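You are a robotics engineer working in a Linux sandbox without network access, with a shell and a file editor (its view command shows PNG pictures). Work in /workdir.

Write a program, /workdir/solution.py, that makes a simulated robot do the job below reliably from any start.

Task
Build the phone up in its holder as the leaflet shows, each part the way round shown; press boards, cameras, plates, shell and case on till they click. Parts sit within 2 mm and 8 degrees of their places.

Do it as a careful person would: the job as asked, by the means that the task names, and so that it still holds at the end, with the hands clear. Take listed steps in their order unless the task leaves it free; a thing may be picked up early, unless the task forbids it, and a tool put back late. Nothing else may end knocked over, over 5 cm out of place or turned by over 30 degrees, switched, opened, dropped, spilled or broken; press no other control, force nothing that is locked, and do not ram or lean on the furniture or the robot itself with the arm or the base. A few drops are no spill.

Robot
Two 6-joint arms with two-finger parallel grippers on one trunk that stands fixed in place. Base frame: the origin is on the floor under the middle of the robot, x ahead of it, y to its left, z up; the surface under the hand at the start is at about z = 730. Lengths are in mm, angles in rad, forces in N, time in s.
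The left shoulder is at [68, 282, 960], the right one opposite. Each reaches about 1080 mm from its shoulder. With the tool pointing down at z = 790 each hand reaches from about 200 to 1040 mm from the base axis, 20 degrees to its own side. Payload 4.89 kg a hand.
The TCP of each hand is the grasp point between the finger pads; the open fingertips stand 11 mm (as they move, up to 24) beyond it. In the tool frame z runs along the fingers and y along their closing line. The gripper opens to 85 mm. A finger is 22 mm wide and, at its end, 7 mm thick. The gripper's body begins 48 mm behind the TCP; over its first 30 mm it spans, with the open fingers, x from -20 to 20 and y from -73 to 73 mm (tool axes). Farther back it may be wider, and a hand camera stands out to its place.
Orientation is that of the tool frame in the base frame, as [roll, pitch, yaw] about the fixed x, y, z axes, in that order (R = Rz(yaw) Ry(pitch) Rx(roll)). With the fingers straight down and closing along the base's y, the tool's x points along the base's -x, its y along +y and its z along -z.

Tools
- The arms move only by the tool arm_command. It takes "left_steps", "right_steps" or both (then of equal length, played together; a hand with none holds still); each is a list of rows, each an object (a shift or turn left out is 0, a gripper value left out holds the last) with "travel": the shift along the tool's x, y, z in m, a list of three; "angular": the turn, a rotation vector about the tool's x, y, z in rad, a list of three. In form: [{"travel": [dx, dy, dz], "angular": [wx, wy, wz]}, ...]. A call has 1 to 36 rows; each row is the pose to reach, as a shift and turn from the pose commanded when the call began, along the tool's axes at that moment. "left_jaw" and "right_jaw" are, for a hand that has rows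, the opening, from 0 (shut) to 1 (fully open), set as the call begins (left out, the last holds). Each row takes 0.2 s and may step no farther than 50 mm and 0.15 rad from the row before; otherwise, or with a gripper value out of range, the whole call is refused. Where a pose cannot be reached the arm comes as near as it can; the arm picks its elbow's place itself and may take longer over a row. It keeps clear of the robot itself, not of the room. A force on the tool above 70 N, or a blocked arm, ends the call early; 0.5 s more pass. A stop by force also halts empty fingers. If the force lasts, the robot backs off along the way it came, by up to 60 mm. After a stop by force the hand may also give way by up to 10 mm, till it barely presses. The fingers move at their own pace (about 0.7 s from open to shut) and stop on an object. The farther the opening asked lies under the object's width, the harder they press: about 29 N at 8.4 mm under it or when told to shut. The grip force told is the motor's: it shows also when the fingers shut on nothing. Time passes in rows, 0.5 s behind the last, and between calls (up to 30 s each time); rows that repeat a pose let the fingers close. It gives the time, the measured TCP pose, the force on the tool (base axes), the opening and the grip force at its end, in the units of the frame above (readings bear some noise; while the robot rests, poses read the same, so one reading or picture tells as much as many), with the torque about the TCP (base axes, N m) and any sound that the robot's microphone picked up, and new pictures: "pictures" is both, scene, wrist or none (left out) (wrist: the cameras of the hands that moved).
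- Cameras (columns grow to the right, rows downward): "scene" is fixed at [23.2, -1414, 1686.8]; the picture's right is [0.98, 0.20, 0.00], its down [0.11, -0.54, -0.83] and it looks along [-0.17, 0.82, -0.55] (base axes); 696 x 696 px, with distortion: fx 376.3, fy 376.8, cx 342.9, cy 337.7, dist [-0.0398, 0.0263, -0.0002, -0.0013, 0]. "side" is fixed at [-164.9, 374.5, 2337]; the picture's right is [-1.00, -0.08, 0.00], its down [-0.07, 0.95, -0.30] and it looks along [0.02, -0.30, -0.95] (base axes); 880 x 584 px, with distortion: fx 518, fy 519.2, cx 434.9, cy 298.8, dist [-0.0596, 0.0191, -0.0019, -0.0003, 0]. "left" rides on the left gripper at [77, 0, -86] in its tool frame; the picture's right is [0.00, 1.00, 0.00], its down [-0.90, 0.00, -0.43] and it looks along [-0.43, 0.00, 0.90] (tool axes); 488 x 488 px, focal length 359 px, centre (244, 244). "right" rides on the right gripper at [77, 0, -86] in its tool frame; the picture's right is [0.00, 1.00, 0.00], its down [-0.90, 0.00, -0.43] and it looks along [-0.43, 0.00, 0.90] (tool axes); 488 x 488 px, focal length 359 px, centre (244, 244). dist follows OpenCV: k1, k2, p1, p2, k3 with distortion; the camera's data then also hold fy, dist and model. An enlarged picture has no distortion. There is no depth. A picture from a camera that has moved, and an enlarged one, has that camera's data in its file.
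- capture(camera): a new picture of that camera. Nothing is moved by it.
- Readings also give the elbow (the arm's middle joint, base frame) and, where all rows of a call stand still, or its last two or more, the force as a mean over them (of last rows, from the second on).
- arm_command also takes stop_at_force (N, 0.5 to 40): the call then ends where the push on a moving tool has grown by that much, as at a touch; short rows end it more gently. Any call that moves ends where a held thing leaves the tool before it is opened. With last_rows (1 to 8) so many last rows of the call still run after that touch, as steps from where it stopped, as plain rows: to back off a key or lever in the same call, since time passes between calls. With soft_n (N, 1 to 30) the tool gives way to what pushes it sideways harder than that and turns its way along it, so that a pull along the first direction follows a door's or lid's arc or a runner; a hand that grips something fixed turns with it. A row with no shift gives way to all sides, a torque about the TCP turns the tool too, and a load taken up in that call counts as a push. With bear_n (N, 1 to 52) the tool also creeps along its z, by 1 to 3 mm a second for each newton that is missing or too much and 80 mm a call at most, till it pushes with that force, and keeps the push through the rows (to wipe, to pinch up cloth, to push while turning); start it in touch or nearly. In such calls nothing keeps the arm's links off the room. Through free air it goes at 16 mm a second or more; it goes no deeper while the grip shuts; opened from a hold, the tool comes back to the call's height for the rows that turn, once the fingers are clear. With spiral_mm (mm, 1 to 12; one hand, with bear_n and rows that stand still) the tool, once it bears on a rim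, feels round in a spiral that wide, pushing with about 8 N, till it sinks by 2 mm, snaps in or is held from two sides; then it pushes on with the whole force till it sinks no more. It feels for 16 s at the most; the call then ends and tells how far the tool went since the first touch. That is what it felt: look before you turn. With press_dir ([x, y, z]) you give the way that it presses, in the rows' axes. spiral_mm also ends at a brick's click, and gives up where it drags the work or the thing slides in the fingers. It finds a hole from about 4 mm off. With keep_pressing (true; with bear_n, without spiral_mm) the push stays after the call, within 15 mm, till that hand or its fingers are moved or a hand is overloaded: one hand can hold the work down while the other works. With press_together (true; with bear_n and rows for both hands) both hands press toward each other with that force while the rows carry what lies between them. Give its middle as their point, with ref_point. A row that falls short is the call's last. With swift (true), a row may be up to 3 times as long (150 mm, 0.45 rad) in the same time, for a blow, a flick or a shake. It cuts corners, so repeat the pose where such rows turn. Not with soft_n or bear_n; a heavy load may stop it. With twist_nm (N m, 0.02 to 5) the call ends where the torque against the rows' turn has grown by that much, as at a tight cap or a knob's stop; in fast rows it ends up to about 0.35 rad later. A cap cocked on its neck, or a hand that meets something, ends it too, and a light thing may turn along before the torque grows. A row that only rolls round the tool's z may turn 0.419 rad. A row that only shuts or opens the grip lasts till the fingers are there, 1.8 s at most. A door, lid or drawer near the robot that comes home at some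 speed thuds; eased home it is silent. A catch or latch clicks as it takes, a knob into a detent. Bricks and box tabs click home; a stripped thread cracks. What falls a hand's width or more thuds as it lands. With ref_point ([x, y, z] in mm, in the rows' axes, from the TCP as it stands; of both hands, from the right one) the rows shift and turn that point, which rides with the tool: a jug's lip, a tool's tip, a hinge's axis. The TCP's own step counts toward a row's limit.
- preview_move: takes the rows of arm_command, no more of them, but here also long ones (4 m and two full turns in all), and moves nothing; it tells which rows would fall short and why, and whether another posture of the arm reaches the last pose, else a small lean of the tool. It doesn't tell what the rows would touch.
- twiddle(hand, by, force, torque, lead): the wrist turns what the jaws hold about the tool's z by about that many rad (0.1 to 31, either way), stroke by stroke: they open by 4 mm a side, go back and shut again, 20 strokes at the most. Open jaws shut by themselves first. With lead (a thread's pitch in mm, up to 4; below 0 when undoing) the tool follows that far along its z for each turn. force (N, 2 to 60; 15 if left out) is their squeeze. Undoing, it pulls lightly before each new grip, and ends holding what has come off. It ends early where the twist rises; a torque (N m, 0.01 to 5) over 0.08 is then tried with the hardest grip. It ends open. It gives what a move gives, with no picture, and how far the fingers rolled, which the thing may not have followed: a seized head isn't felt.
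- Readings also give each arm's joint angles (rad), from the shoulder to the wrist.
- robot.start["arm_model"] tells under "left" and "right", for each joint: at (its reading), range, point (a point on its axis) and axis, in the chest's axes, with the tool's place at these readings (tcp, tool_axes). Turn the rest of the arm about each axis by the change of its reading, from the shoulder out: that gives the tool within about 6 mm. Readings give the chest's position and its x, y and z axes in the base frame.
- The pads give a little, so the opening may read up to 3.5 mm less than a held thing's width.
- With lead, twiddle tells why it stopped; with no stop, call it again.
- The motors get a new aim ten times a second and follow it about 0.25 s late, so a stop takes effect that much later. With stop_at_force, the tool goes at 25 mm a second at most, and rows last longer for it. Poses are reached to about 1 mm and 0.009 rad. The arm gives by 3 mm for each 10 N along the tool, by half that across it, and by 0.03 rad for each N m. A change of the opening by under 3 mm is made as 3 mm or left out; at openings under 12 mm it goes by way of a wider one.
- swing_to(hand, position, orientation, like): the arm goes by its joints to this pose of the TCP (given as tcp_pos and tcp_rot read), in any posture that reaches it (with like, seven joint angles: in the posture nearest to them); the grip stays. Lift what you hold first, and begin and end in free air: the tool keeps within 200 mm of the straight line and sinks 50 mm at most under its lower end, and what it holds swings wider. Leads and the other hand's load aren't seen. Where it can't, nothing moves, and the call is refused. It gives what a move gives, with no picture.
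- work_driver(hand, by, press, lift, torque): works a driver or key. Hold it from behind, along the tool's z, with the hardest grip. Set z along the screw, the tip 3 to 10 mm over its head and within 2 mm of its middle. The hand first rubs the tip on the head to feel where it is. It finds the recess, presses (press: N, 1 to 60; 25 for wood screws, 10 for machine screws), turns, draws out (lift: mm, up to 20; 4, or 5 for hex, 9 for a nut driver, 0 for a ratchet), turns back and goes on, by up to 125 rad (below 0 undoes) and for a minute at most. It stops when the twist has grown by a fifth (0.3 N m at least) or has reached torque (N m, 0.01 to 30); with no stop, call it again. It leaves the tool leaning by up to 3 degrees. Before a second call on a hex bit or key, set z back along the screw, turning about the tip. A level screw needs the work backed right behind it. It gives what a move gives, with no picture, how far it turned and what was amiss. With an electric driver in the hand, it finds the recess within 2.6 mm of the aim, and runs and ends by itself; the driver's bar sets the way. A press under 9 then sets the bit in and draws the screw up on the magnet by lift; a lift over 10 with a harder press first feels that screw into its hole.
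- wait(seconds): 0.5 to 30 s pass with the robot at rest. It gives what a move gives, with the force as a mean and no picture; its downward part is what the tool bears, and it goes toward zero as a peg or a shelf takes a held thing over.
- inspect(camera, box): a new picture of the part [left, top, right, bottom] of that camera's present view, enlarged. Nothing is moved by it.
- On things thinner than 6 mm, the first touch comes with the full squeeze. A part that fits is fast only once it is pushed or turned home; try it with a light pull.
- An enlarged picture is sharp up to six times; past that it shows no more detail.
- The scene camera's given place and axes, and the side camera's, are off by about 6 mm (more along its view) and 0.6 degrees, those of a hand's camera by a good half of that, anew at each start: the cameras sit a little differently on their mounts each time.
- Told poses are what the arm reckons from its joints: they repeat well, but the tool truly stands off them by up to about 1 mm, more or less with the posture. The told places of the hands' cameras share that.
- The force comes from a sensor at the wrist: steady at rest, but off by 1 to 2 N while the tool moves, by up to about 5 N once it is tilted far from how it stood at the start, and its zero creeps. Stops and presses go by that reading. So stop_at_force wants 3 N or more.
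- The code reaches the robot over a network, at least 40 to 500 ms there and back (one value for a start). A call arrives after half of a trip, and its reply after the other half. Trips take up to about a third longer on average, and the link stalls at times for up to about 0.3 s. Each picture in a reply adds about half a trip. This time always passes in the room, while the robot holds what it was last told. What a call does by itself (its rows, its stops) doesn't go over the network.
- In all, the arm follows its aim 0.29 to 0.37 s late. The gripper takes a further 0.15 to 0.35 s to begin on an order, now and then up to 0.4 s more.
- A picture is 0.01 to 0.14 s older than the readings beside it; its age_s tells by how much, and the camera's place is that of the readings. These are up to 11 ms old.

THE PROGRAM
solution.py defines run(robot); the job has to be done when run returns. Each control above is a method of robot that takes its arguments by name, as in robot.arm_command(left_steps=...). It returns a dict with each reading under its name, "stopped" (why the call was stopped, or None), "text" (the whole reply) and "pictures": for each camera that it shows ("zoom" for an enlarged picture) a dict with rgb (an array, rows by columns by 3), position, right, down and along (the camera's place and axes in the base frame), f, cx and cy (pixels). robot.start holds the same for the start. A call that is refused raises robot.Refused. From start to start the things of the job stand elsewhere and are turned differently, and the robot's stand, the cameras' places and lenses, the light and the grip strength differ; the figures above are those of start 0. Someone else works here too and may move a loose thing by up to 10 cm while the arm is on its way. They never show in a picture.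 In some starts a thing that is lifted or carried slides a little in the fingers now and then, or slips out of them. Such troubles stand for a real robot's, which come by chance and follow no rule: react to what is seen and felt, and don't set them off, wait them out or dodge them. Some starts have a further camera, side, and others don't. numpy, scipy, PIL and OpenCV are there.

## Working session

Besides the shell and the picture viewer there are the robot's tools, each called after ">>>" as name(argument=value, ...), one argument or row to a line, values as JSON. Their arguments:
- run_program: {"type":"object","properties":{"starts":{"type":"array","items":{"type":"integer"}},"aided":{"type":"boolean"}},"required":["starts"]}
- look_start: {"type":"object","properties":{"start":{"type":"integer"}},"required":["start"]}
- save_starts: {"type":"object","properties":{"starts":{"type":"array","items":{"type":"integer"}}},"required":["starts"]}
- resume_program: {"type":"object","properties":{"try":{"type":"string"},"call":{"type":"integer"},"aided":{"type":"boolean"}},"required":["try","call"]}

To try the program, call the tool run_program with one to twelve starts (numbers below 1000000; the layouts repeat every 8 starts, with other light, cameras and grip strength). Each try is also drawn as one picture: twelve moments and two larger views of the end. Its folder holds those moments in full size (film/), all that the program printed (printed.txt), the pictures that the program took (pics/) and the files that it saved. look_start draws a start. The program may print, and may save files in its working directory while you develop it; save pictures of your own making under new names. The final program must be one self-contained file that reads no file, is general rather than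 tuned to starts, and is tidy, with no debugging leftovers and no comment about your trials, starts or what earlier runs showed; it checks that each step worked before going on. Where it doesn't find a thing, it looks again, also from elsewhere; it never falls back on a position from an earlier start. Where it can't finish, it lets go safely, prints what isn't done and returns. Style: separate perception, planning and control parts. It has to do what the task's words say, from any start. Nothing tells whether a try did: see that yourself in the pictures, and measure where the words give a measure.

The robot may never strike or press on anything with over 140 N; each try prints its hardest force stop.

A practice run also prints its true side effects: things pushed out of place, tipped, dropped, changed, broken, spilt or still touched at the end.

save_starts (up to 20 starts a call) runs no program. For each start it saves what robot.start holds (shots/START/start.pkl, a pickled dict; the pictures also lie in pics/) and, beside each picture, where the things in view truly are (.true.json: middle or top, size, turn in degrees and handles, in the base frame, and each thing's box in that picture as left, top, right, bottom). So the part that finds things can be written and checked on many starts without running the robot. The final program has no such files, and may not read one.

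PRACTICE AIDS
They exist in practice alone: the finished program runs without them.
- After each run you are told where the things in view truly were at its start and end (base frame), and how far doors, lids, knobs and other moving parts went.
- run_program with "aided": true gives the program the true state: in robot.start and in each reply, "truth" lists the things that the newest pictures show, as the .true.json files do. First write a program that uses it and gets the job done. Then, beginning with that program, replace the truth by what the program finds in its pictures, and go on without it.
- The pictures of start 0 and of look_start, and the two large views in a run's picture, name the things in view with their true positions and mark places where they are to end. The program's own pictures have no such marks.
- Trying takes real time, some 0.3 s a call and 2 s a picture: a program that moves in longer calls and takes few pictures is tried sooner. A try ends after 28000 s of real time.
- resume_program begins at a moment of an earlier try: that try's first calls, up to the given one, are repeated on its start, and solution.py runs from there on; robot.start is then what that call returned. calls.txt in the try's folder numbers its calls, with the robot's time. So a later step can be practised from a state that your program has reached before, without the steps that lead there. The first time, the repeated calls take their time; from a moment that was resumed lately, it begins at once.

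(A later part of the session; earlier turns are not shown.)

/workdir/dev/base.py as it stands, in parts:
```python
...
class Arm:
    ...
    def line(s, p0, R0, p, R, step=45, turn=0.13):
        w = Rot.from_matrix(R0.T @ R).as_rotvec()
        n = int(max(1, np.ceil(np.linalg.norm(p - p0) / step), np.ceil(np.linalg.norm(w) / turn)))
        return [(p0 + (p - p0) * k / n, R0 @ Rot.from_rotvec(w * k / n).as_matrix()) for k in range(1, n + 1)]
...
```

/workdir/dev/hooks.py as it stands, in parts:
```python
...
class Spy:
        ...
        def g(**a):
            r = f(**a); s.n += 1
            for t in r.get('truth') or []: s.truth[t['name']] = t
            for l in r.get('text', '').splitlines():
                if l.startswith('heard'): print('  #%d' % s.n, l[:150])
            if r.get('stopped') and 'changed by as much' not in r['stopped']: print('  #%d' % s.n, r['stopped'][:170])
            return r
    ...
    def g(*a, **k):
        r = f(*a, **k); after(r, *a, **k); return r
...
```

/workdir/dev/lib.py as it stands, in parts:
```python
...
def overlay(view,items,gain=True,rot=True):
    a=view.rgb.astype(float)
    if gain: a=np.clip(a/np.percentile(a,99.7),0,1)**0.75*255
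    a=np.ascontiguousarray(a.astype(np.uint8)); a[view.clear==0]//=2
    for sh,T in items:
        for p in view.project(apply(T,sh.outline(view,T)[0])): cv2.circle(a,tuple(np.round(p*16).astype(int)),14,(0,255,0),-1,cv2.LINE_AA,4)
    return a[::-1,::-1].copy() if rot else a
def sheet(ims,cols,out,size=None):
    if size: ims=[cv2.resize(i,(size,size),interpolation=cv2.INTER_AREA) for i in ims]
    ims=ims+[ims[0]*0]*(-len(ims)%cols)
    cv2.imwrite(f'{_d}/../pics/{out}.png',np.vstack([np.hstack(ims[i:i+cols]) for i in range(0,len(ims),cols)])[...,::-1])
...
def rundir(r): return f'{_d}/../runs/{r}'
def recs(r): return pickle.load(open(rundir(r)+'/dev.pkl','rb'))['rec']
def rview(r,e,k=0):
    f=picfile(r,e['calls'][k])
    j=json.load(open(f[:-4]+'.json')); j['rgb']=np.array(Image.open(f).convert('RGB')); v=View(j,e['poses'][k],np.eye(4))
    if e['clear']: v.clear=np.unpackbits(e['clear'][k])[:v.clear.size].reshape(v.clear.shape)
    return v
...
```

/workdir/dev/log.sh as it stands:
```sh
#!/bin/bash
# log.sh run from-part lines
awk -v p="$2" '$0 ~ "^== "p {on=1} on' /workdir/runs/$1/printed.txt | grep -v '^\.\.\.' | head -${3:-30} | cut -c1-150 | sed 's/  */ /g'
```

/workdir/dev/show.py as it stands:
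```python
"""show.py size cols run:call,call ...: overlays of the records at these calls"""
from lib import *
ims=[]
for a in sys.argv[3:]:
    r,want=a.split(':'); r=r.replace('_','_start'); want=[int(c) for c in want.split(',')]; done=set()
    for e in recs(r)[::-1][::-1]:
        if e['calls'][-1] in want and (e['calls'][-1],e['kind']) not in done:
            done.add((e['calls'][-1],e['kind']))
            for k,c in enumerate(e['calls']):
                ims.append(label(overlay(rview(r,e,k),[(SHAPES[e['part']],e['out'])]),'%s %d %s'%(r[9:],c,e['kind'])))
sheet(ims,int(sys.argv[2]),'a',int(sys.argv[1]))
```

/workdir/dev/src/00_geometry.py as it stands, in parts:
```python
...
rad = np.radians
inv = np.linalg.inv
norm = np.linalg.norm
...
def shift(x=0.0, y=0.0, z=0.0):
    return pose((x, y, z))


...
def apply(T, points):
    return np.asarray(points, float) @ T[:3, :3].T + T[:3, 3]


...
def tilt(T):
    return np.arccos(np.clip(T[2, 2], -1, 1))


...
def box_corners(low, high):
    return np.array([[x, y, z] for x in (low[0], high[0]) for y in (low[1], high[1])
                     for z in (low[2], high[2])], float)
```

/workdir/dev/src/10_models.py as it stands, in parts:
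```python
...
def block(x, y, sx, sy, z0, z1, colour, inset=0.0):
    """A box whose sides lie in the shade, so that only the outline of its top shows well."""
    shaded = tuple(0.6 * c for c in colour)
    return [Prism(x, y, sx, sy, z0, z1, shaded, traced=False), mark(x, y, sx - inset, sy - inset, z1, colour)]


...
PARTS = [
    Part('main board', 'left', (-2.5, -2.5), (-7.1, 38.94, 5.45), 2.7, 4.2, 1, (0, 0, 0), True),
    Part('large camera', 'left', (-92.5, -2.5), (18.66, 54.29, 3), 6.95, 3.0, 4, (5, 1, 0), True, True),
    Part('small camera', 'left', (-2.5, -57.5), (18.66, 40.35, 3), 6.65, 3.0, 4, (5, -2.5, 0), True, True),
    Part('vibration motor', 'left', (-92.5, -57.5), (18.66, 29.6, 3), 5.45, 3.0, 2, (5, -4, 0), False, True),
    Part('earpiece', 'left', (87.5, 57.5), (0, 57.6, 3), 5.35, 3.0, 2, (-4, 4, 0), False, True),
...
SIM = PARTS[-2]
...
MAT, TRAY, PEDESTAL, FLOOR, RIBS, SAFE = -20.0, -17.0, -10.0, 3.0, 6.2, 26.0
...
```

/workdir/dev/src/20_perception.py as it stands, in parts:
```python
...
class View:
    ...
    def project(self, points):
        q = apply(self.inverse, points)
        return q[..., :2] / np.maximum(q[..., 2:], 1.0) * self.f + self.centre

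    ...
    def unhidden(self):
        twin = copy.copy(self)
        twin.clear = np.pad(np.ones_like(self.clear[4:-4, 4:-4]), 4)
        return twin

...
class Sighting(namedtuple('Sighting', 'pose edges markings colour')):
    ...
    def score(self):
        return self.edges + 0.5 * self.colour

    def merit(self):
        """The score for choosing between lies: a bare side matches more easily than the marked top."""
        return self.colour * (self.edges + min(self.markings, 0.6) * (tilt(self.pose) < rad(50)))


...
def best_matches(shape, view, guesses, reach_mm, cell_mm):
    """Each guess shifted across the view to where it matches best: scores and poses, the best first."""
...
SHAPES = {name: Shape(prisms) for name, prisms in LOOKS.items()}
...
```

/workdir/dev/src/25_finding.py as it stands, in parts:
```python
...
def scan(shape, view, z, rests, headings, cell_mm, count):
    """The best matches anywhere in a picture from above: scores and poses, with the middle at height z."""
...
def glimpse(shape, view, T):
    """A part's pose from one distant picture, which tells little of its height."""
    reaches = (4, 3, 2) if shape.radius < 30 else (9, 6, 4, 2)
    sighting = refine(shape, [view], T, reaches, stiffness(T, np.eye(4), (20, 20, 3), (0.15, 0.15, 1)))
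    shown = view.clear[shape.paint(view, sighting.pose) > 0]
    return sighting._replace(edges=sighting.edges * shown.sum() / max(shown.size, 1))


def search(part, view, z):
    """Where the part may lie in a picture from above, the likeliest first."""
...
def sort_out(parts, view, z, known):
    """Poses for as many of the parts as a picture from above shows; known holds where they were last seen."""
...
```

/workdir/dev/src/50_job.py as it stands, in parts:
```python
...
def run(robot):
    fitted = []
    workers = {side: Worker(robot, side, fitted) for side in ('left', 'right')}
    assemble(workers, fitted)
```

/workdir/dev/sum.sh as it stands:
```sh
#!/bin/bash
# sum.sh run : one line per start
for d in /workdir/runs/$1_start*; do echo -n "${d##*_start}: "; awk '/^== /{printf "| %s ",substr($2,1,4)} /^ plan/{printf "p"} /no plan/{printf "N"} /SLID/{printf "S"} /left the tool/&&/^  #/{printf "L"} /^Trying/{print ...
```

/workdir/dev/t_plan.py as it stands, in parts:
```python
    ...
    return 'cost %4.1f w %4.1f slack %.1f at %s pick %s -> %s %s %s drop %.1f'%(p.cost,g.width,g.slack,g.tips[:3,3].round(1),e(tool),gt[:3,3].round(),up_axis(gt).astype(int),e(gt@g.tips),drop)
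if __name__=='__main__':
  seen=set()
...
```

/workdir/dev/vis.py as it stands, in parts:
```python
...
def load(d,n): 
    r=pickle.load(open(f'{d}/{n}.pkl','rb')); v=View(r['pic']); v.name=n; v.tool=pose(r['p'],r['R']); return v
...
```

View /workdir/pics/a.png

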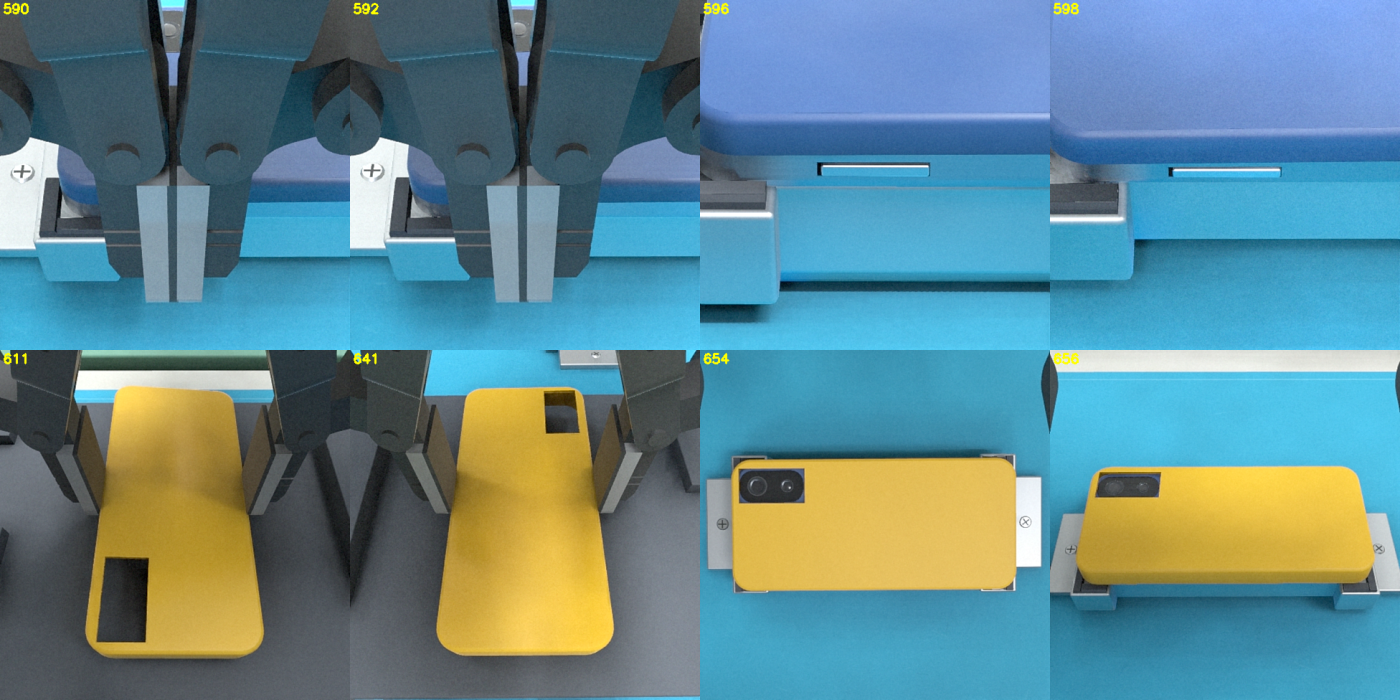

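```bash
cd /workdir
dev/sum.sh 016 | cut -c1-420; cat dev/t_search.py; dev/log.sh 016_start22 vib 14
```

```text
16: | main p 1.6>-0.1*| larg p 1.6>0.3*| smal p 1.4>-0.2*| vibr p 0.1>0.1| earp p 0.1>0.1| char pp 1.3>-0.4*| loud p 0.5>0.5| batt p 0.1>0.1| boar pp 1.2>-0.3*| ante p 1.6>-0.2*| rear p 1.6>1.5 1.8>0.4*| SIM p!p!p!p!p!p!p!p!p!
   <run_path>.Trouble: the SIM carrier could not be fitted [620,89]
17: | main pp 1.8>0.3*| larg p 1.4>0.1*| smal p 1.4>-0.2*| vibr p 0.1>-0.1| earp p -0.1>-0.1| char pp 1.3>-0.6*| loud p!p!p 0.6>0.6| batt p 0.0>0.0| boar pp 1.6>0.2*| ante p 1.3>-0.3*| rear p 1.6>0.9 1.5>0.4*| SIM p!p!p!p!p!p!p!p!p!
   <run_path>.Trouble: the SIM carrier could not be fitted [657,87]
18: | main pp 1.9>0.7*| larg p 1.4>0.5*| smal p 1.6>-0.3*| vibr p 0.3>0.3| earp p 0.3>0.3| char p 1.4>-0.7*| loud p 0.5>0.5| batt p -0.0>-0.0| boar p 1.6>1.5 1.6>0.3*| ante p 1.5>-0.2*| rear p 1.6>0.8 1.5>0.1*| SIM pSpp!!!!!!
   <run_path>.Trouble: the SIM carrier could not be fitted [644,115]
19: | main p 1.8>0.1*| larg p 1.6>0.3*| smal p 1.4>-0.3*| vibr p 0.2>0.2| earp p 0.1>0.1| char pp 1.8>0.1*| loud pp 0.6>0.6| batt p -0.1>-0.1| boar pSp 1.6>0.3*| ante p!pp 1.5>-0.1*| rear p 1.5>1.5 1.5>0.4*| SIM ppp!!!!!!!
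   <run_path>.Trouble: the SIM carrier could not be fitted [814,131]
20: | main p 1.9>0.1*| larg p 1.6>0.1*| smal p 1.2>-0.1*| vibr p 0.3>0.2| earp p 0.1>-0.1| char pp 1.5>-0.0*| loud !!pp 0.6>0.6| batt p 0.1>0.1| boar pp 1.7>0.2*| ante pp 1.6>-0.3*| rear p 1.7>1.2 1.7>0.4*| SIM ppp!p!p!p!p!p!p!
   <run_path>.Trouble: the SIM carrier could not be fitted [736,101]
21: | main pp 1.9>0.5*| larg p 1.2>0.2*| smal p 1.2>-0.5*| vibr p 0.1>0.1| earp pp -0.1>-0.1| char p 1.4>-0.5*| loud p 0.3>0.3| batt p 0.1>0.1| boar pSp 1.2>-0.1*| ante p 1.4>-0.5*| rear p 1.7>1.6 1.6>0.4*| SIM pSpSS!!!!!!!
   <run_path>.Trouble: the SIM carrier could not be fitted [689,126]
22: | main p 2.0>0.8*| larg p 1.8>0.6*| smal p 1.6>-0.1*| vibr p!p!p!p!p!p!p!p!p!
   <run_path>.Trouble: the vibration motor could not be fitted [274,70]
23: | main p 1.6>-0.1*| larg p 1.4>-0.1*| smal p 1.2>-0.6*| vibr N!N!N!N!N!N!N!N!N!
   <run_path>.Trouble: the vibration motor could not be fitted [179,58]
from lib import *
cal=pickle.load(open('cal.pkl','rb')); fits=pickle.load(open('fits.pkl','rb'))
for s in range(8,16):
    line=[]; t0=time.time()
    for h,side in (('l','left'),('r','right')):
        m,C=cal[s,h]
        v=ld(s,h+'tray',m); parts=[p for p in PARTS if p.side==side]
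        found=sort_out(parts,v,C[2,3]+TRAY+4,{})
        for part in parts:
            sh=SHAPES[part.name]
            if part not in found: line.append(part.name+' MISSING'); continue
            e=norm((apply(found[part],sh.middle)-apply(fits[s,part.name],sh.middle))[:2]); g=glimpse(sh,v.unhidden(),found[part])
            line.append('%s %.1f/%.1f%s%s'%(part.name[:3],g.score(),g.markings,'' if e<3 else ' OFF %.1f'%e,' T' if tilt(g.pose)>1 else ''))
    print(s,' '.join(line),'%.0fs'%(time.time()-t0))
== vibration motor (call 142, cpu 26)
 #149 measure 0.49/0.00/0.81 [-3.2 87.5 5.2] [ 88.1 -36.2 37.7]
 #153 measure 0.32/0.13/0.85 [ 2.5 81. 4.1] [-22.1 -21.1 88. ]
 #159 measure 0.99/0.00/0.82 seat [ -0.94 -11.95 -27.56] [-90.9 -19.5 -18.7]
 cannot lie there
 #163 measure 1.00/0.00/0.73 [ 3.6 58.2 -29. ] [ 0.1 90. -0.1]
 cannot lie there
 #169 measure 0.83/0.00/0.65 [-20.1 18.2 4.5] [-94.2 -94.5 48.4]
 cannot lie there
 #175 measure 0.60/0.47/0.57 seat [ 1.93 1.36 -0.6 ] [ 24.5 -21.1 5.4]
 cannot lie there
 #179 measure 0.95/0.00/0.76 seat [ 1.89 -9.02 -6.27] [-1.5 99.5 -2.4]
 cannot lie there
 #185 measure 0.91/0.00/0.72 [-11. 68.2 -0. ] [90. 0.1 0.1]
```

```bash
cd /workdir/dev && grep -n "survey" ../runs/016_start2[23]/printed.txt | head; python3 t_search.py; cat > t_surv.py <<'E'
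"""t_surv.py run...: the first survey of each arm, replayed"""
from lib import *
def surveys(r):
    d=pickle.load(open(rundir(r)+'/dev.pkl','rb')); out=[]
    ks=sorted(d['states'])
    for n in ks[:-1]:
        st=d['states'][n]; part=PARTS[len(st['fitted'])]; c=min(k for k in d['looked'] if k>n)
        out.append((part,st,c,d['looked'][c][0]))
    return out
def sview(r,c,P): return rview(r,dict(calls=[c],poses=[P],clear=None))
if __name__=='__main__':
  for r in sys.argv[1:]:
    r=r.replace('_','_start'); line=[]; seen=set(); t0=time.time()
    for part,st,c,P in surveys(r):
        if part.side in seen: continue
        seen.add(part.side); v=sview(r,c,P); parts=[p for p in PARTS if p.side==part.side]; b=st[part.side]
        found=sort_out(parts,v,b['chassis'][2,3]+TRAY+4,{})
        for p in parts:
            if p not in found: line.append(p.name+' MISSING'); continue
            sh=SHAPES[p.name]; g=glimpse(sh,v.unhidden(),found[p]); e=norm((apply(inv(b['tray']),apply(found[p],sh.middle)))[:2]-p.stand)
            line.append('%s %.1f/%.1f%s%s'%(p.name[:3],g.score(),g.markings,'' if e<3 else ' @%.0f'%e,' T' if tilt(g.pose)>1 else ''))
    print(r[9:],' '.join(line),'%.0fs'%(time.time()-t0))
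E
python3 t_surv.py 016_16 016_17 016_18 016_19 016_20 016_21 016_22 016_23
```

```text
8 mai 1.2/0.7 lar 1.1/0.7 sma 1.1/0.8 vib 1.3/0.7 ear 1.1/0.7 cha 1.3/0.9 lou 1.3/0.8 boa 1.5/1.0 ant 1.3/1.0 bat 1.4/0.9 rea 1.1/0.3 SIM 1.4/0.9 bum 1.4/1.0 13s
9 mai 1.3/0.9 lar 1.2/0.8 sma 1.2/0.9 vib 1.1/0.6 ear 1.2/0.8 cha 1.4/0.9 lou 1.4/0.9 boa 1.4/1.0 ant 1.4/1.0 bat 1.4/0.9 rea 1.0/0.2 SIM 1.3/0.9 bum 1.4/1.0 15s
10 mai 1.3/0.8 lar 1.1/0.8 sma 1.1/0.9 vib 1.0/0.8 OFF 172.3 ear 1.2/0.8 cha 1.4/1.0 lou 1.4/0.9 boa 1.5/1.0 ant 1.3/1.0 bat 1.4/0.9 rea 1.2/1.0 SIM 1.3/0.8 bum 1.3/1.0 11s
11 mai 1.1/0.7 lar 1.2/0.8 sma 1.2/0.8 vib 1.2/0.6 ear 1.1/0.8 cha 1.3/1.0 lou 1.4/0.9 boa 1.3/1.0 ant 1.3/1.0 bat 1.4/0.9 rea 1.2/1.0 SIM 1.3/0.9 bum 1.4/1.0 11s
12 mai 1.2/0.8 lar 1.1/0.7 sma 1.2/0.8 vib 1.2/0.6 ear 1.1/0.7 cha 1.3/1.0 lou 1.4/0.9 boa 1.5/1.0 ant 1.3/1.0 bat 1.4/0.9 rea 1.2/0.9 SIM 1.2/0.8 bum 1.4/1.0 11s
13 mai 1.2/0.8 lar 1.1/0.7 sma 1.1/0.7 vib 1.1/0.5 ear 1.2/0.8 cha 1.3/0.9 lou 1.3/0.9 boa 1.4/1.0 ant 1.3/1.0 bat 1.4/0.9 rea 1.2/0.8 SIM 1.3/0.9 bum 1.3/1.0 11s
14 mai 1.2/0.8 lar 1.1/0.8 sma 1.2/0.9 vib 1.2/0.7 ear 1.4/0.0 T cha 1.4/1.0 lou 1.3/0.9 boa 1.5/1.0 ant 1.3/1.0 bat 1.4/0.9 rea 1.1/0.4 SIM 1.4/0.9 bum 1.4/1.0 10s
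15 mai 1.2/0.8 lar 1.1/0.7 sma 1.2/0.7 vib 1.3/0.7 ear 1.1/0.7 cha 1.3/1.0 lou 1.3/0.8 boa 1.4/1.0 ant 1.3/1.0 bat 1.4/0.9 rea 1.1/0.7 SIM 1.3/0.9 bum 1.4/1.0 11s
16 mai 1.3/0.9 lar 1.2/0.7 @3 sma 1.2/0.9 vib 1.3/0.9 ear 1.2/0.9 @40 cha 1.2/0.9 @22 lou 1.3/0.9 @55 boa 1.4/1.0 @19 ant 1.3/1.0 bat 1.4/0.9 rea 1.4/1.0 SIM 1.3/0.9 bum 1.4/1.0 @12 10s
17 mai 1.2/0.9 @15 lar 1.1/0.7 @3 sma 1.1/0.9 vib 1.3/0.8 ear 1.1/0.7 @44 cha 1.3/0.9 @15 lou 1.3/0.9 @46 boa 1.4/1.0 @29 ant 1.3/1.0 bat 1.4/0.9 @5 rea 1.1/1.0 SIM 1.3/0.9 @15 bum 1.4/1.0 10s
18 mai 1.3/0.8 @18 lar 1.3/0.8 @3 sma 1.1/0.9 vib 1.2/0.7 ear 1.2/0.8 @110 cha 1.4/1.0 lou 1.3/0.9 @76 boa 1.4/1.0 ant 1.3/1.0 @18 bat 1.4/0.9 rea 1.1/0.3 SIM 1.4/0.9 @13 bum 1.4/1.0 10s
19 mai 1.2/0.8 lar 1.1/0.7 sma 1.2/0.8 vib 1.2/0.7 ear 1.1/0.7 cha 1.3/1.0 @50 lou 1.3/0.8 @18 boa 1.4/1.0 @11 ant 1.2/0.9 @34 bat 1.4/0.9 rea 1.3/0.9 SIM 1.3/0.9 @13 bum 1.3/1.0 11s
20 mai 1.2/0.8 lar 1.1/0.8 sma 1.3/0.9 @87 vib 1.3/0.9 ear 1.2/0.9 @27 cha 1.3/1.0 @45 lou 1.3/0.9 @25 boa 1.3/1.0 @22 ant 1.4/1.0 @17 bat 1.4/0.9 rea 1.2/1.0 SIM 1.3/0.8 @10 bum 1.4/1.0 11s
21 mai 1.2/0.9 @18 lar 1.2/0.8 sma 1.2/0.9 vib 1.3/0.9 ear 1.3/0.9 @15 cha 1.3/1.0 lou 1.3/0.9 @72 boa 1.3/1.0 @17 ant 1.4/1.0 bat 1.4/0.9 rea 1.3/1.0 SIM 1.3/0.9 bum 1.4/1.0 10s
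22 mai 1.1/0.7 @9 lar 1.1/0.7 sma 1.0/0.7 vib 1.0/0.5 @151 ear 1.4/0.0 @14 T cha 1.3/1.0 lou 1.3/0.8 @17 boa 1.4/1.0 @8 ant 1.2/1.0 7s
23 mai 1.1/0.7 lar 1.1/0.5 @5 sma 1.0/0.7 vib 1.0/0.7 @171 ear 1.1/0.7 @18 cha 1.3/0.9 @45 lou 1.2/0.8 @48 boa 1.4/1.0 ant 1.2/0.9 7s
```

```bash
cd /workdir/dev && cat > t_tmp.py <<'E'
from t_surv import *
ims=[]; mot=PN['vibration motor']; sh=SHAPES[mot.name]
for r in ('016_start22','016_start23','016_start21'):
    part,st,c,P=surveys(r)[0]; v=sview(r,c,P); b=st['left']
    T=b['tray']@shift(*mot.stand,7)
    ss=search(mot,v,b['chassis'][2,3]+TRAY+4)
    print(r,[( '%.2f'%s.merit(), np.round(s[1:],2).tolist(), (inv(b['tray'])@s.pose)[:2,3].round().tolist()) for s in ss[:6]])
    G=best_matches(sh,v,[T],6,0.5)[0]; g=glimpse(sh,v,G[1]); print('  at stand',G[0],g[1:],g.merit())
    cell=1.1; hs=np.arange(0,np.pi-0.01,rad(15)); print('  scan',[(round(float(s),2),(inv(b['tray'])@T_)[:2,3].round().tolist()) for s,T_ in scan(sh,v,b['chassis'][2,3]+TRAY+4+2.7,[np.eye(4)],hs,cell,12)])
    ims.append(overlay(v,[(sh,s.pose) for s in ss[:4]]))
sheet(ims,3,'a')
E
python3 t_tmp.py
```

```text
016_start22 [('1.00', [0.64, 0.49, 0.88], [-13.0, 61.0]), ('0.93', [0.58, 0.48, 0.88], [-22.0, 58.0]), ('0.93', [0.6, 0.49, 0.85], [16.0, 58.0]), ('0.83', [1.0, 0.0, 0.84], [88.0, -67.0]), ('0.82', [0.6, 0.36, 0.85], [-96.0, -59.0]), ('0.75', [0.98, 0.0, 0.76], [-94.0, -58.0])]
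  at stand 1.6466421 (np.float64(0.5791591732935819), np.float64(0.3823403306570948), np.float64(0.8361557378555927)) 0.8039633271736644
  scan [(1.56, [-96.0, -58.0]), (1.45, [-12.0, 61.0]), (1.45, [13.0, 59.0]), (1.38, [26.0, -115.0]), (1.37, [66.0, -115.0]), (1.36, [-20.0, 59.0]), (1.36, [4.0, 54.0]), (1.3, [90.0, 6.0]), (1.29, [68.0, -12.0]), (1.28, [-6.0, 3.0]), (1.27, [90.0, -12.0]), (1.26, [5.0, 3.0])]
016_start23 [('0.96', [0.6, 0.49, 0.88], [5.0, 55.0]), ('0.95', [0.48, 0.65, 0.88], [100.0, 8.0]), ('0.94', [0.54, 0.49, 0.91], [-12.0, 62.0]), ('0.88', [0.65, 0.38, 0.85], [-94.0, -59.0]), ('0.79', [0.99, 0.0, 0.8], [45.0, -56.0]), ('0.77', [0.98, 0.0, 0.79], [-94.0, -58.0])]
  at stand 1.6572466 (np.float64(0.5814790978920671), np.float64(0.37891466513344463), np.float64(0.8724720846360184)) 0.8379167484982984
  scan [(1.42, [-94.0, -58.0]), (1.34, [66.0, -115.0]), (1.32, [5.0, 55.0]), (1.31, [-12.0, 60.0]), (1.3, [13.0, 59.0]), (1.27, [99.0, 6.0]), (1.27, [-21.0, 56.0]), (1.25, [100.0, -6.0]), (1.22, [-6.0, 3.0]), (1.22, [26.0, -116.0]), (1.21, [74.0, 8.0]), (1.21, [-8.0, -11.0])]
016_start21 [('1.28', [0.88, 0.92, 0.86], [-95.0, -59.0]), ('0.84', [1.0, 0.0, 0.84], [87.0, -66.0]), ('0.77', [0.91, 0.0, 0.84], [-96.0, -58.0]), ('0.74', [0.43, 0.48, 0.81], [25.0, -116.0]), ('0.68', [0.38, 0.44, 0.83], [-5.0, -24.0]), ('0.68', [0.5, 0.31, 0.83], [13.0, 58.0])]
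  at stand 1.6929691 (np.float64(0.6104111490590399), np.float64(0.5114238484576411), np.float64(0.8529248670559039)) 0.9568409661155755
  scan [(1.74, [-95.0, -59.0]), (1.38, [66.0, -114.0]), (1.3, [26.0, -114.0]), (1.27, [13.0, 59.0]), (1.24, [40.0, -114.0]), (1.24, [-5.0, -25.0]), (1.23, [-12.0, 60.0]), (1.22, [-20.0, 55.0]), (1.22, [52.0, -114.0]), (1.22, [-9.0, -13.0]), (1.2, [-17.0, -17.0]), (1.16, [-15.0, -25.0])]
```

View /workdir/pics/a.png

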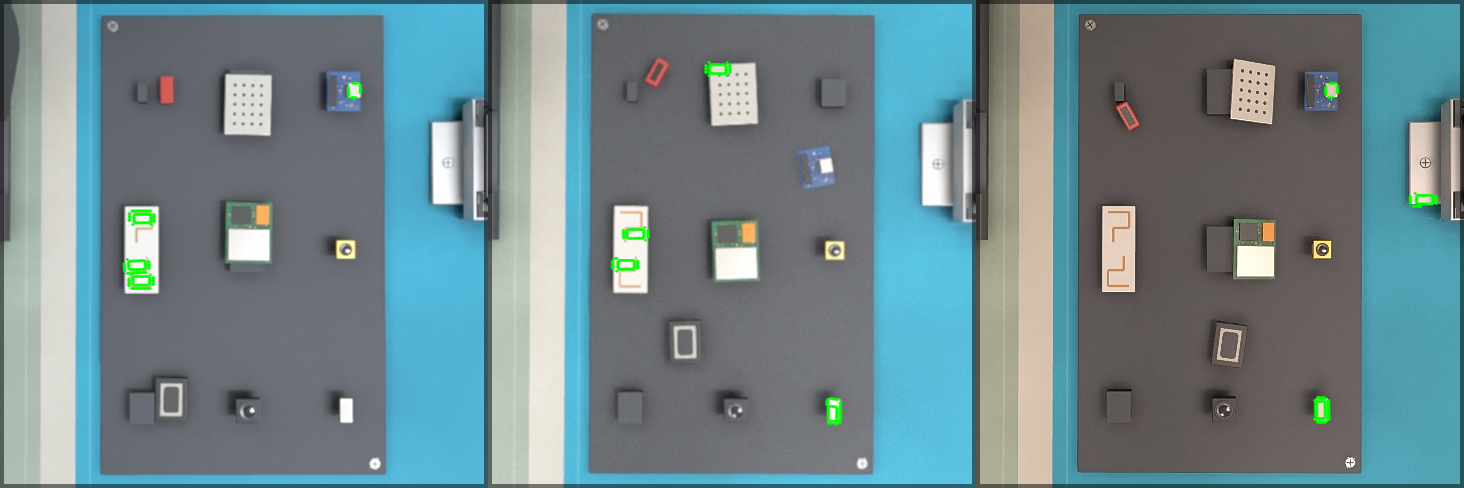

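```bash
cd /workdir/dev && cat > t_tmp.py <<'E'
from t_surv import *
r='016_start21'; d=pickle.load(open(rundir(r)+'/dev.pkl','rb')); ks=sorted(d['looked'])[:16]; print(ks)
st=d['states'][min(d['states'])]; C=st['right']['chassis']; m=st['right']['mount']
ims=[]
for c in ks[:5]:
    P=d['looked'][c][0]@m; v=sview(r,c,P); im=overlay(v,[],rot=False)
    for b in [(-24,24,-90,90,0)]+[(*sorted((s*15,s*34)),*y,2.1) for s in (1,-1) for y in ((50,70),(-70,-50))]:
        pts=v.project(apply(C,box_corners((b[0],b[2],MAT),(b[1],b[3],b[4]))))
        for i in range(8):
            for k in (1,2,4):
                if not i&k: cv2.line(im,tuple(pts[i].round().astype(int)),tuple(pts[i|k].round().astype(int)),(255,0,0),1)
    ims.append(im[::-1,::-1].copy())
ims[0]=cv2.resize(ims[0][160:330,160:330],(488,488),interpolation=cv2.INTER_CUBIC)
sheet([ims[0],ims[2],ims[3],ims[4]],4,'a',400)
E
python3 t_tmp.py
```

```text
[2, 4, 6, 8, 10, 16, 19, 22, 24, 26, 28, 30, 36, 39, 41, 43]
```

View /workdir/pics/a.png

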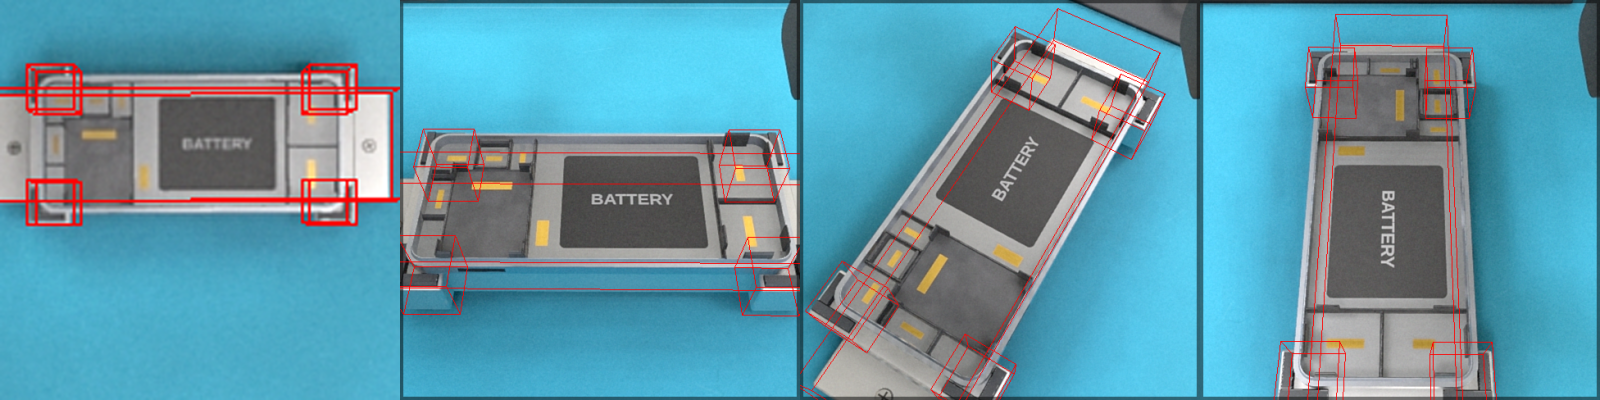

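```bash
cd /workdir/dev && ./log.sh 016_start17 SIM 14; ./log.sh 016_start17 loud 14;  ./log.sh 016_start16 SIM 18
```

```text
== SIM carrier (call 513, cpu 72)
 #520 measure 0.76/0.76/0.82 [ 37.9 -242. -13. ] [-33.1 -3.7 14.3]
 plan 7.7 w 22.9 bite 3.0 slack 2.5 at [ 0. -7. 0.8] pick -75/45 -> [ 51. -250. -10.] -90/12
 #523 follow 0.13/0.17 [ 5.08 -0.03 0.03] [ 0.7 -0.1 -0.5] open 28.1
Trying again: the SIM carrier no longer lies where it was.
 #530 measure 0.19/0.19/0.31 [ 47.3 -247.8 -11.4] [ 25.5 -19.9 10. ]
 #536 measure 0.80/0.80/0.82 [ 49.5 -213.3 -17.9] [-0. -0. 26.4]
 plan 7.7 w 14.3 bite 1.3 slack 1.7 at [-0.7 0. 0.5] pick 26/0 -> [ 51. -250. -10.] 0/0
 #539 follow 0.73/0.82 [-0.01 0.2 0.03] [ 0.2 -0.1 0.2] open 17.5
Trying again: the fingers did not close on the SIM carrier.
 #552 measure 0.81/0.81/0.83 [ 49.6 -213.3 -17.5] [-0. -0. 26.7]
 plan 7.7 w 14.3 bite 1.3 slack 1.7 at [-0.7 0. 0.5] pick 27/0 -> [ 51. -250. -10.] 0/0
 #555 follow 0.80/0.83 [-0.02 -0.11 0. ] [-0.1 0.1 0.2] open 17.2
Trying again: the fingers did not close on the SIM carrier.
== loudspeaker (call 288, cpu 44)
 #295 measure 0.92/0.92/0.86 [-103.9 222.8 -17.4] [ 0. -0. -2.6]
 plan 2.3 w 18.8 bite 3.4 slack 2.5 at [-9.1 0. 2. ] pick -2/0 -> [ 12. -51. 3.] 0/0
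 #298 follow 0.89/0.77 [-0.08 0.03 -0.11] [ 0.2 0.1 -0. ] open 23.8
Trying again: the fingers met something beside the loudspeaker.
 #307 measure 0.92/0.92/0.86 [-103.9 223. -17.4] [-0. -0. -2.6]
 plan 2.3 w 18.8 bite 3.4 slack 2.5 at [-9.1 0. 2. ] pick -2/0 -> [ 12. -51. 3.] 0/0
 #310 follow 0.89/0.78 [-0.17 -0.25 -0.11] [ 0.2 0. -0. ] open 23.8
Trying again: the fingers did not close on the loudspeaker.
 #320 measure 0.92/0.92/0.84 [-103.9 219.7 -17.4] [ 0. -0. -2.1]
 plan 2.2 w 18.8 bite 3.4 slack 2.5 at [-9.1 0. 2. ] pick -2/0 -> [ 12. -51. 3.] 0/0
 #323 follow 0.87/0.79 [-0.09 0.26 -0.1 ] [ 0.3 0.1 -0. ] open 24.1
 #327 gripped 0.73/0.72 [0.39 0.06 0.01] [ 0.2 -0.2 0.1] open 18.5
 #330 in_hand 0.95 open 18.5
== SIM carrier (call 462, cpu 63)
 #469 measure 0.78/0.78/0.92 [ 49.5 -250.1 -10.4] [0. 0. 0.1]
 plan 3.3 w 14.3 bite 4.0 slack 2.5 at [-8.4 0. -1.6] pick 0/12 -> [-32. 39. 3.] 0/12
 #472 follow 0.80/0.88 [-0.17 0.09 0.03] [-0.1 -0. 0. ] open 19.1
 #476 gripped 0.37/0.77 [0.95 0.17 0.08] [-1.1 -1.6 -0.4] open 14.4
 #479 in_hand 0.96 open 14.4
 #484 in_hand 0.92 open 14.4
 try 0 0 [-10.49 -0.07 0.18 0. -0. -0.01]
 got [-7.33 0.02 0.05 0. 0. -0.01] [ 0.2 -0.3 0.4]
 try 0 0.4 [-10.49 -0.17 0.38 0. -0. -0.01]
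 got [-7.33 -0.18 0.25 0. 0. -0.01] [-0.5 -1.1 -0.5]
 try 0 -0.4 [-10.89 0.03 0.18 0. -0. -0.01]
 got [-7.13 -0.18 0.05 0. 0. -0.01] [-1. -0.6 0.5]
 try 0 0.8 [-10.79 0.13 1.58 0. -0. -0.01]
 got [-7.33 0.12 1.55 0. 0. -0.01] [-0.3 -1. 0.8]
 try 0 -0.8 [-10.38 0.43 -0.12 0. -0. -0.01]
 got [-7.13 0.22 -0.05 0. 0. -0.01] [ 0.2 -0.3 0.7]
 try 0.6 0 [-10.68 0.43 1.28 0. -0. -0.01]
```

```bash
cd /workdir/dev && sed -n '296,312p;537,548p' ../runs/016_start17/calls.txt | cut -c1-100 | tr '\n' ';'; python3 show.py 440 3 016_17:298,310,323,539,555 016_16:476
```

```text
296 476.9 s arm_command;297 478.2 s arm_command;298 478.3 s inspect;299 480.1 s arm_command;300 481.5 s arm_command;301 483.2 s arm_command;302 484.5 s arm_command;303 485.9 s arm_command;304 487.8 s arm_command;305 487.9 s inspect;306 490.1 s arm_command;307 490.2 s inspect;308 494.8 s arm_command;309 496.1 s arm_command;310 496.2 s inspect;311 498.1 s arm_command;312 499.4 s arm_command;537 856.4 s arm_command;538 857.7 s arm_command;539 857.8 s inspect;540 859.7 s arm_command;541 861.0 s arm_command;542 862.4 s arm_command;543 863.9 s arm_command;544 866.1 s arm_command;545 867.8 s arm_command;546 870.3 s arm_command;547 871.7 s arm_command;548 873.0 s arm_command;
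```

View /workdir/pics/a.png

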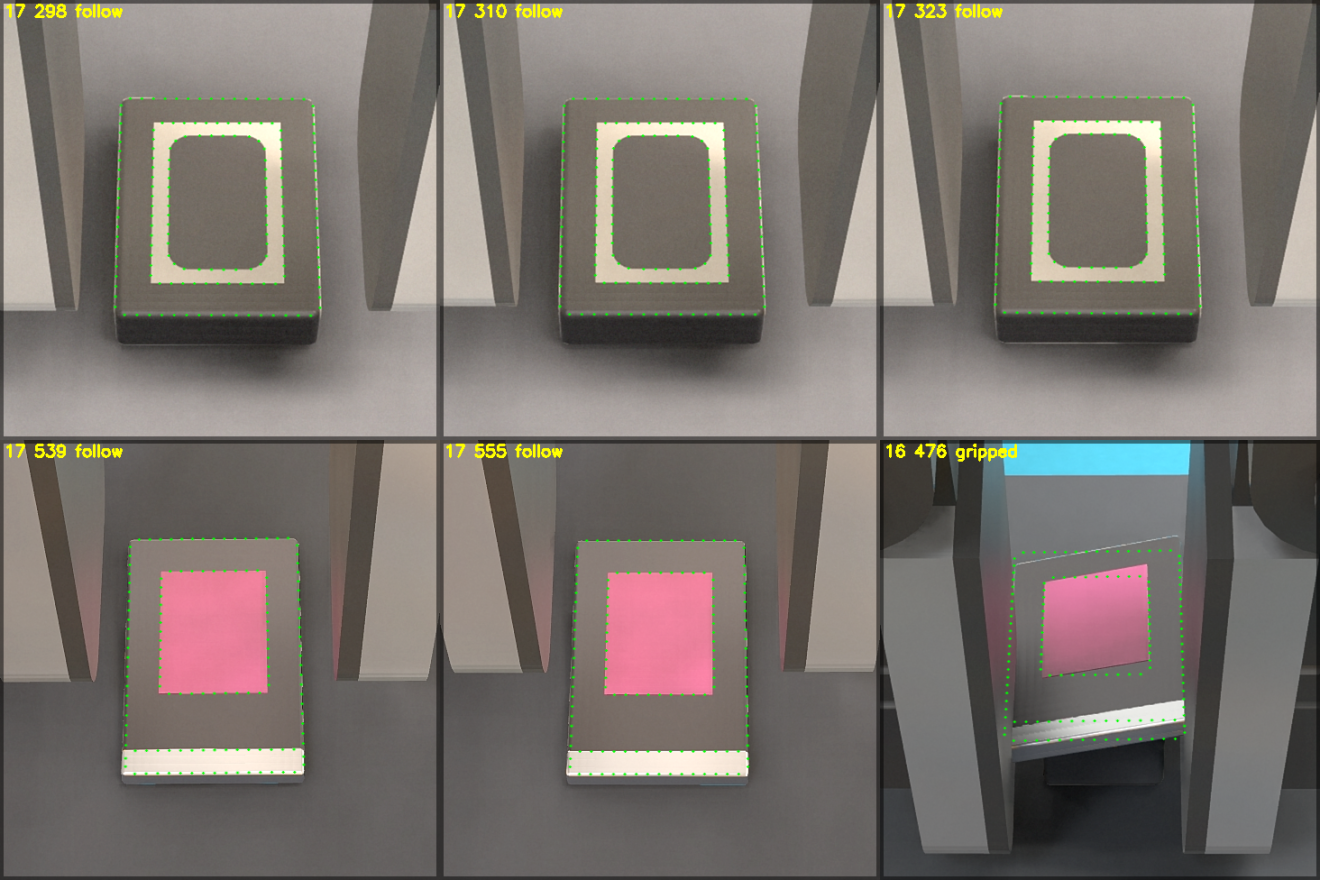

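```bash
cd /workdir && for p in main larg smal vibr earp char loud batt boar ante rear; do echo -n "$p: "; for d in runs/016_start*; do awk -v p=$p '/^== /{on=(substr($2,1,4)==p)} on&&/ drop /{l=$2"/"$4} END{printf "%s ",l}' $d/printed.txt; done; echo -n " | "; for d in runs/016_start*; do awk -v p=$p '/^== /{on=(substr($2,1,4)==p)} on&&/in_place/{gsub(/\[/," ");gsub(/\]/," ");l=sprintf("%.1f,%.1f,%.1f",$4,$5,$6)} END{printf "%s ",l}' $d/printed.txt; done; echo; done
```

```text
main: 5.4/0.4 5.7/-1.2 5.8/-0.2 4.9/-0.7 5.4/0.1 5.2/-0.4 4.8/0.1 5.7/-0.1  | -0.4,-0.1,1.6 -0.3,-0.4,1.6 -0.0,-0.4,1.7 -0.4,-0.2,1.7 -0.5,0.1,1.4 -0.4,-0.2,1.3 -0.2,-0.2,1.9 -0.1,-0.6,1.6 
larg: 2.7/0.3 2.5/-0.2 2.8/-0.5 3.1/-0.3 2.6/0.7 3.1/-0.4 3.7/-0.2 2.4/-0.1  | -0.2,-0.4,1.4 0.1,0.5,1.5 0.4,-0.1,1.6 -0.1,0.1,1.8 -0.2,0.0,1.9 -0.1,0.1,2.1 0.4,0.4,1.5 -0.2,0.0,1.2 
smal: 6.5/-0.9 3.5/0.2 4.5/0.1 4.7/0.4 3.9/0.2 4.2/0.1 3.2/0.5 3.9/0.0  | 0.0,-0.5,1.1 -0.1,0.1,1.2 0.2,-0.2,0.9 -0.3,-0.1,1.1 -0.3,-0.7,1.5 -0.3,-0.3,1.6 -0.2,0.0,1.3 -0.2,-0.6,1.0 
vibr: 5.1/0.4 4.4/0.3 5.3/-0.2 5.1/0.0 4.9/-0.3 5.4/-0.2    | -0.1,-0.7,-0.0 0.0,-0.2,-0.3 0.1,-0.6,1.5 -0.2,0.1,0.3 0.5,-0.4,2.1 0.3,0.2,0.1   
earp: 3.0/0.5 4.3/0.0 3.3/0.4 4.5/0.1 2.3/1.1 3.6/0.5    | 0.0,-0.7,-0.2 -0.1,0.3,-0.3 -0.2,-0.6,-0.1 0.1,-0.1,-0.0 0.5,-0.7,0.3 -0.0,0.4,0.1   
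char: 8.3/-0.2 7.4/0.2 8.1/-0.0 6.9/-0.5 8.0/0.6 7.3/-0.5    | -0.1,0.2,0.6 -0.3,0.4,1.1 0.1,0.1,0.8 -0.5,0.1,1.2 -0.2,-0.3,1.1 -0.7,0.7,0.8   
loud: 3.9/0.4 1.4/1.9 3.5/0.2 3.6/-0.6 2.7/-0.8 2.6/-0.5    | 0.1,0.3,-0.1 -0.2,-0.0,0.0 0.6,0.2,0.1 0.2,0.1,0.3 0.1,0.0,0.1 -0.1,0.1,0.6   
batt: 3.0/1.0 2.0/0.3 2.2/0.3 2.3/0.5 2.2/0.7 3.0/0.0    | 0.1,0.0,-0.7 0.8,-0.1,0.6 -0.4,-0.1,0.9 0.2,-0.1,1.0 -0.2,-0.4,1.3 0.2,0.1,-1.0   
boar: 4.1/-0.2 2.5/-0.0 4.4/0.2 2.2/1.3 1.8/1.3 2.3/0.1    | -0.1,-0.4,0.9 -0.5,-0.4,1.0 0.3,-0.3,1.0 -0.2,-0.2,1.0 -0.7,0.2,0.8 -0.0,0.6,1.1   
ante: 2.0/0.0 3.3/-0.2 2.8/0.5 2.1/-0.2 2.5/0.2 3.5/-0.7    | -0.1,-0.0,0.9 0.3,-0.4,1.1 0.4,0.2,1.1 -0.4,0.5,1.1 -0.5,0.6,0.7 0.0,0.7,0.7   
rear: 1.1/0.3 0.0/2.0 1.0/0.6 1.6/1.3 2.1/0.3 1.3/0.3    | 0.6,0.3,1.2 -0.1,0.3,1.0 0.0,0.1,1.1 0.0,-0.3,1.0 -0.4,0.2,1.0 -0.3,-0.0,0.9   
```

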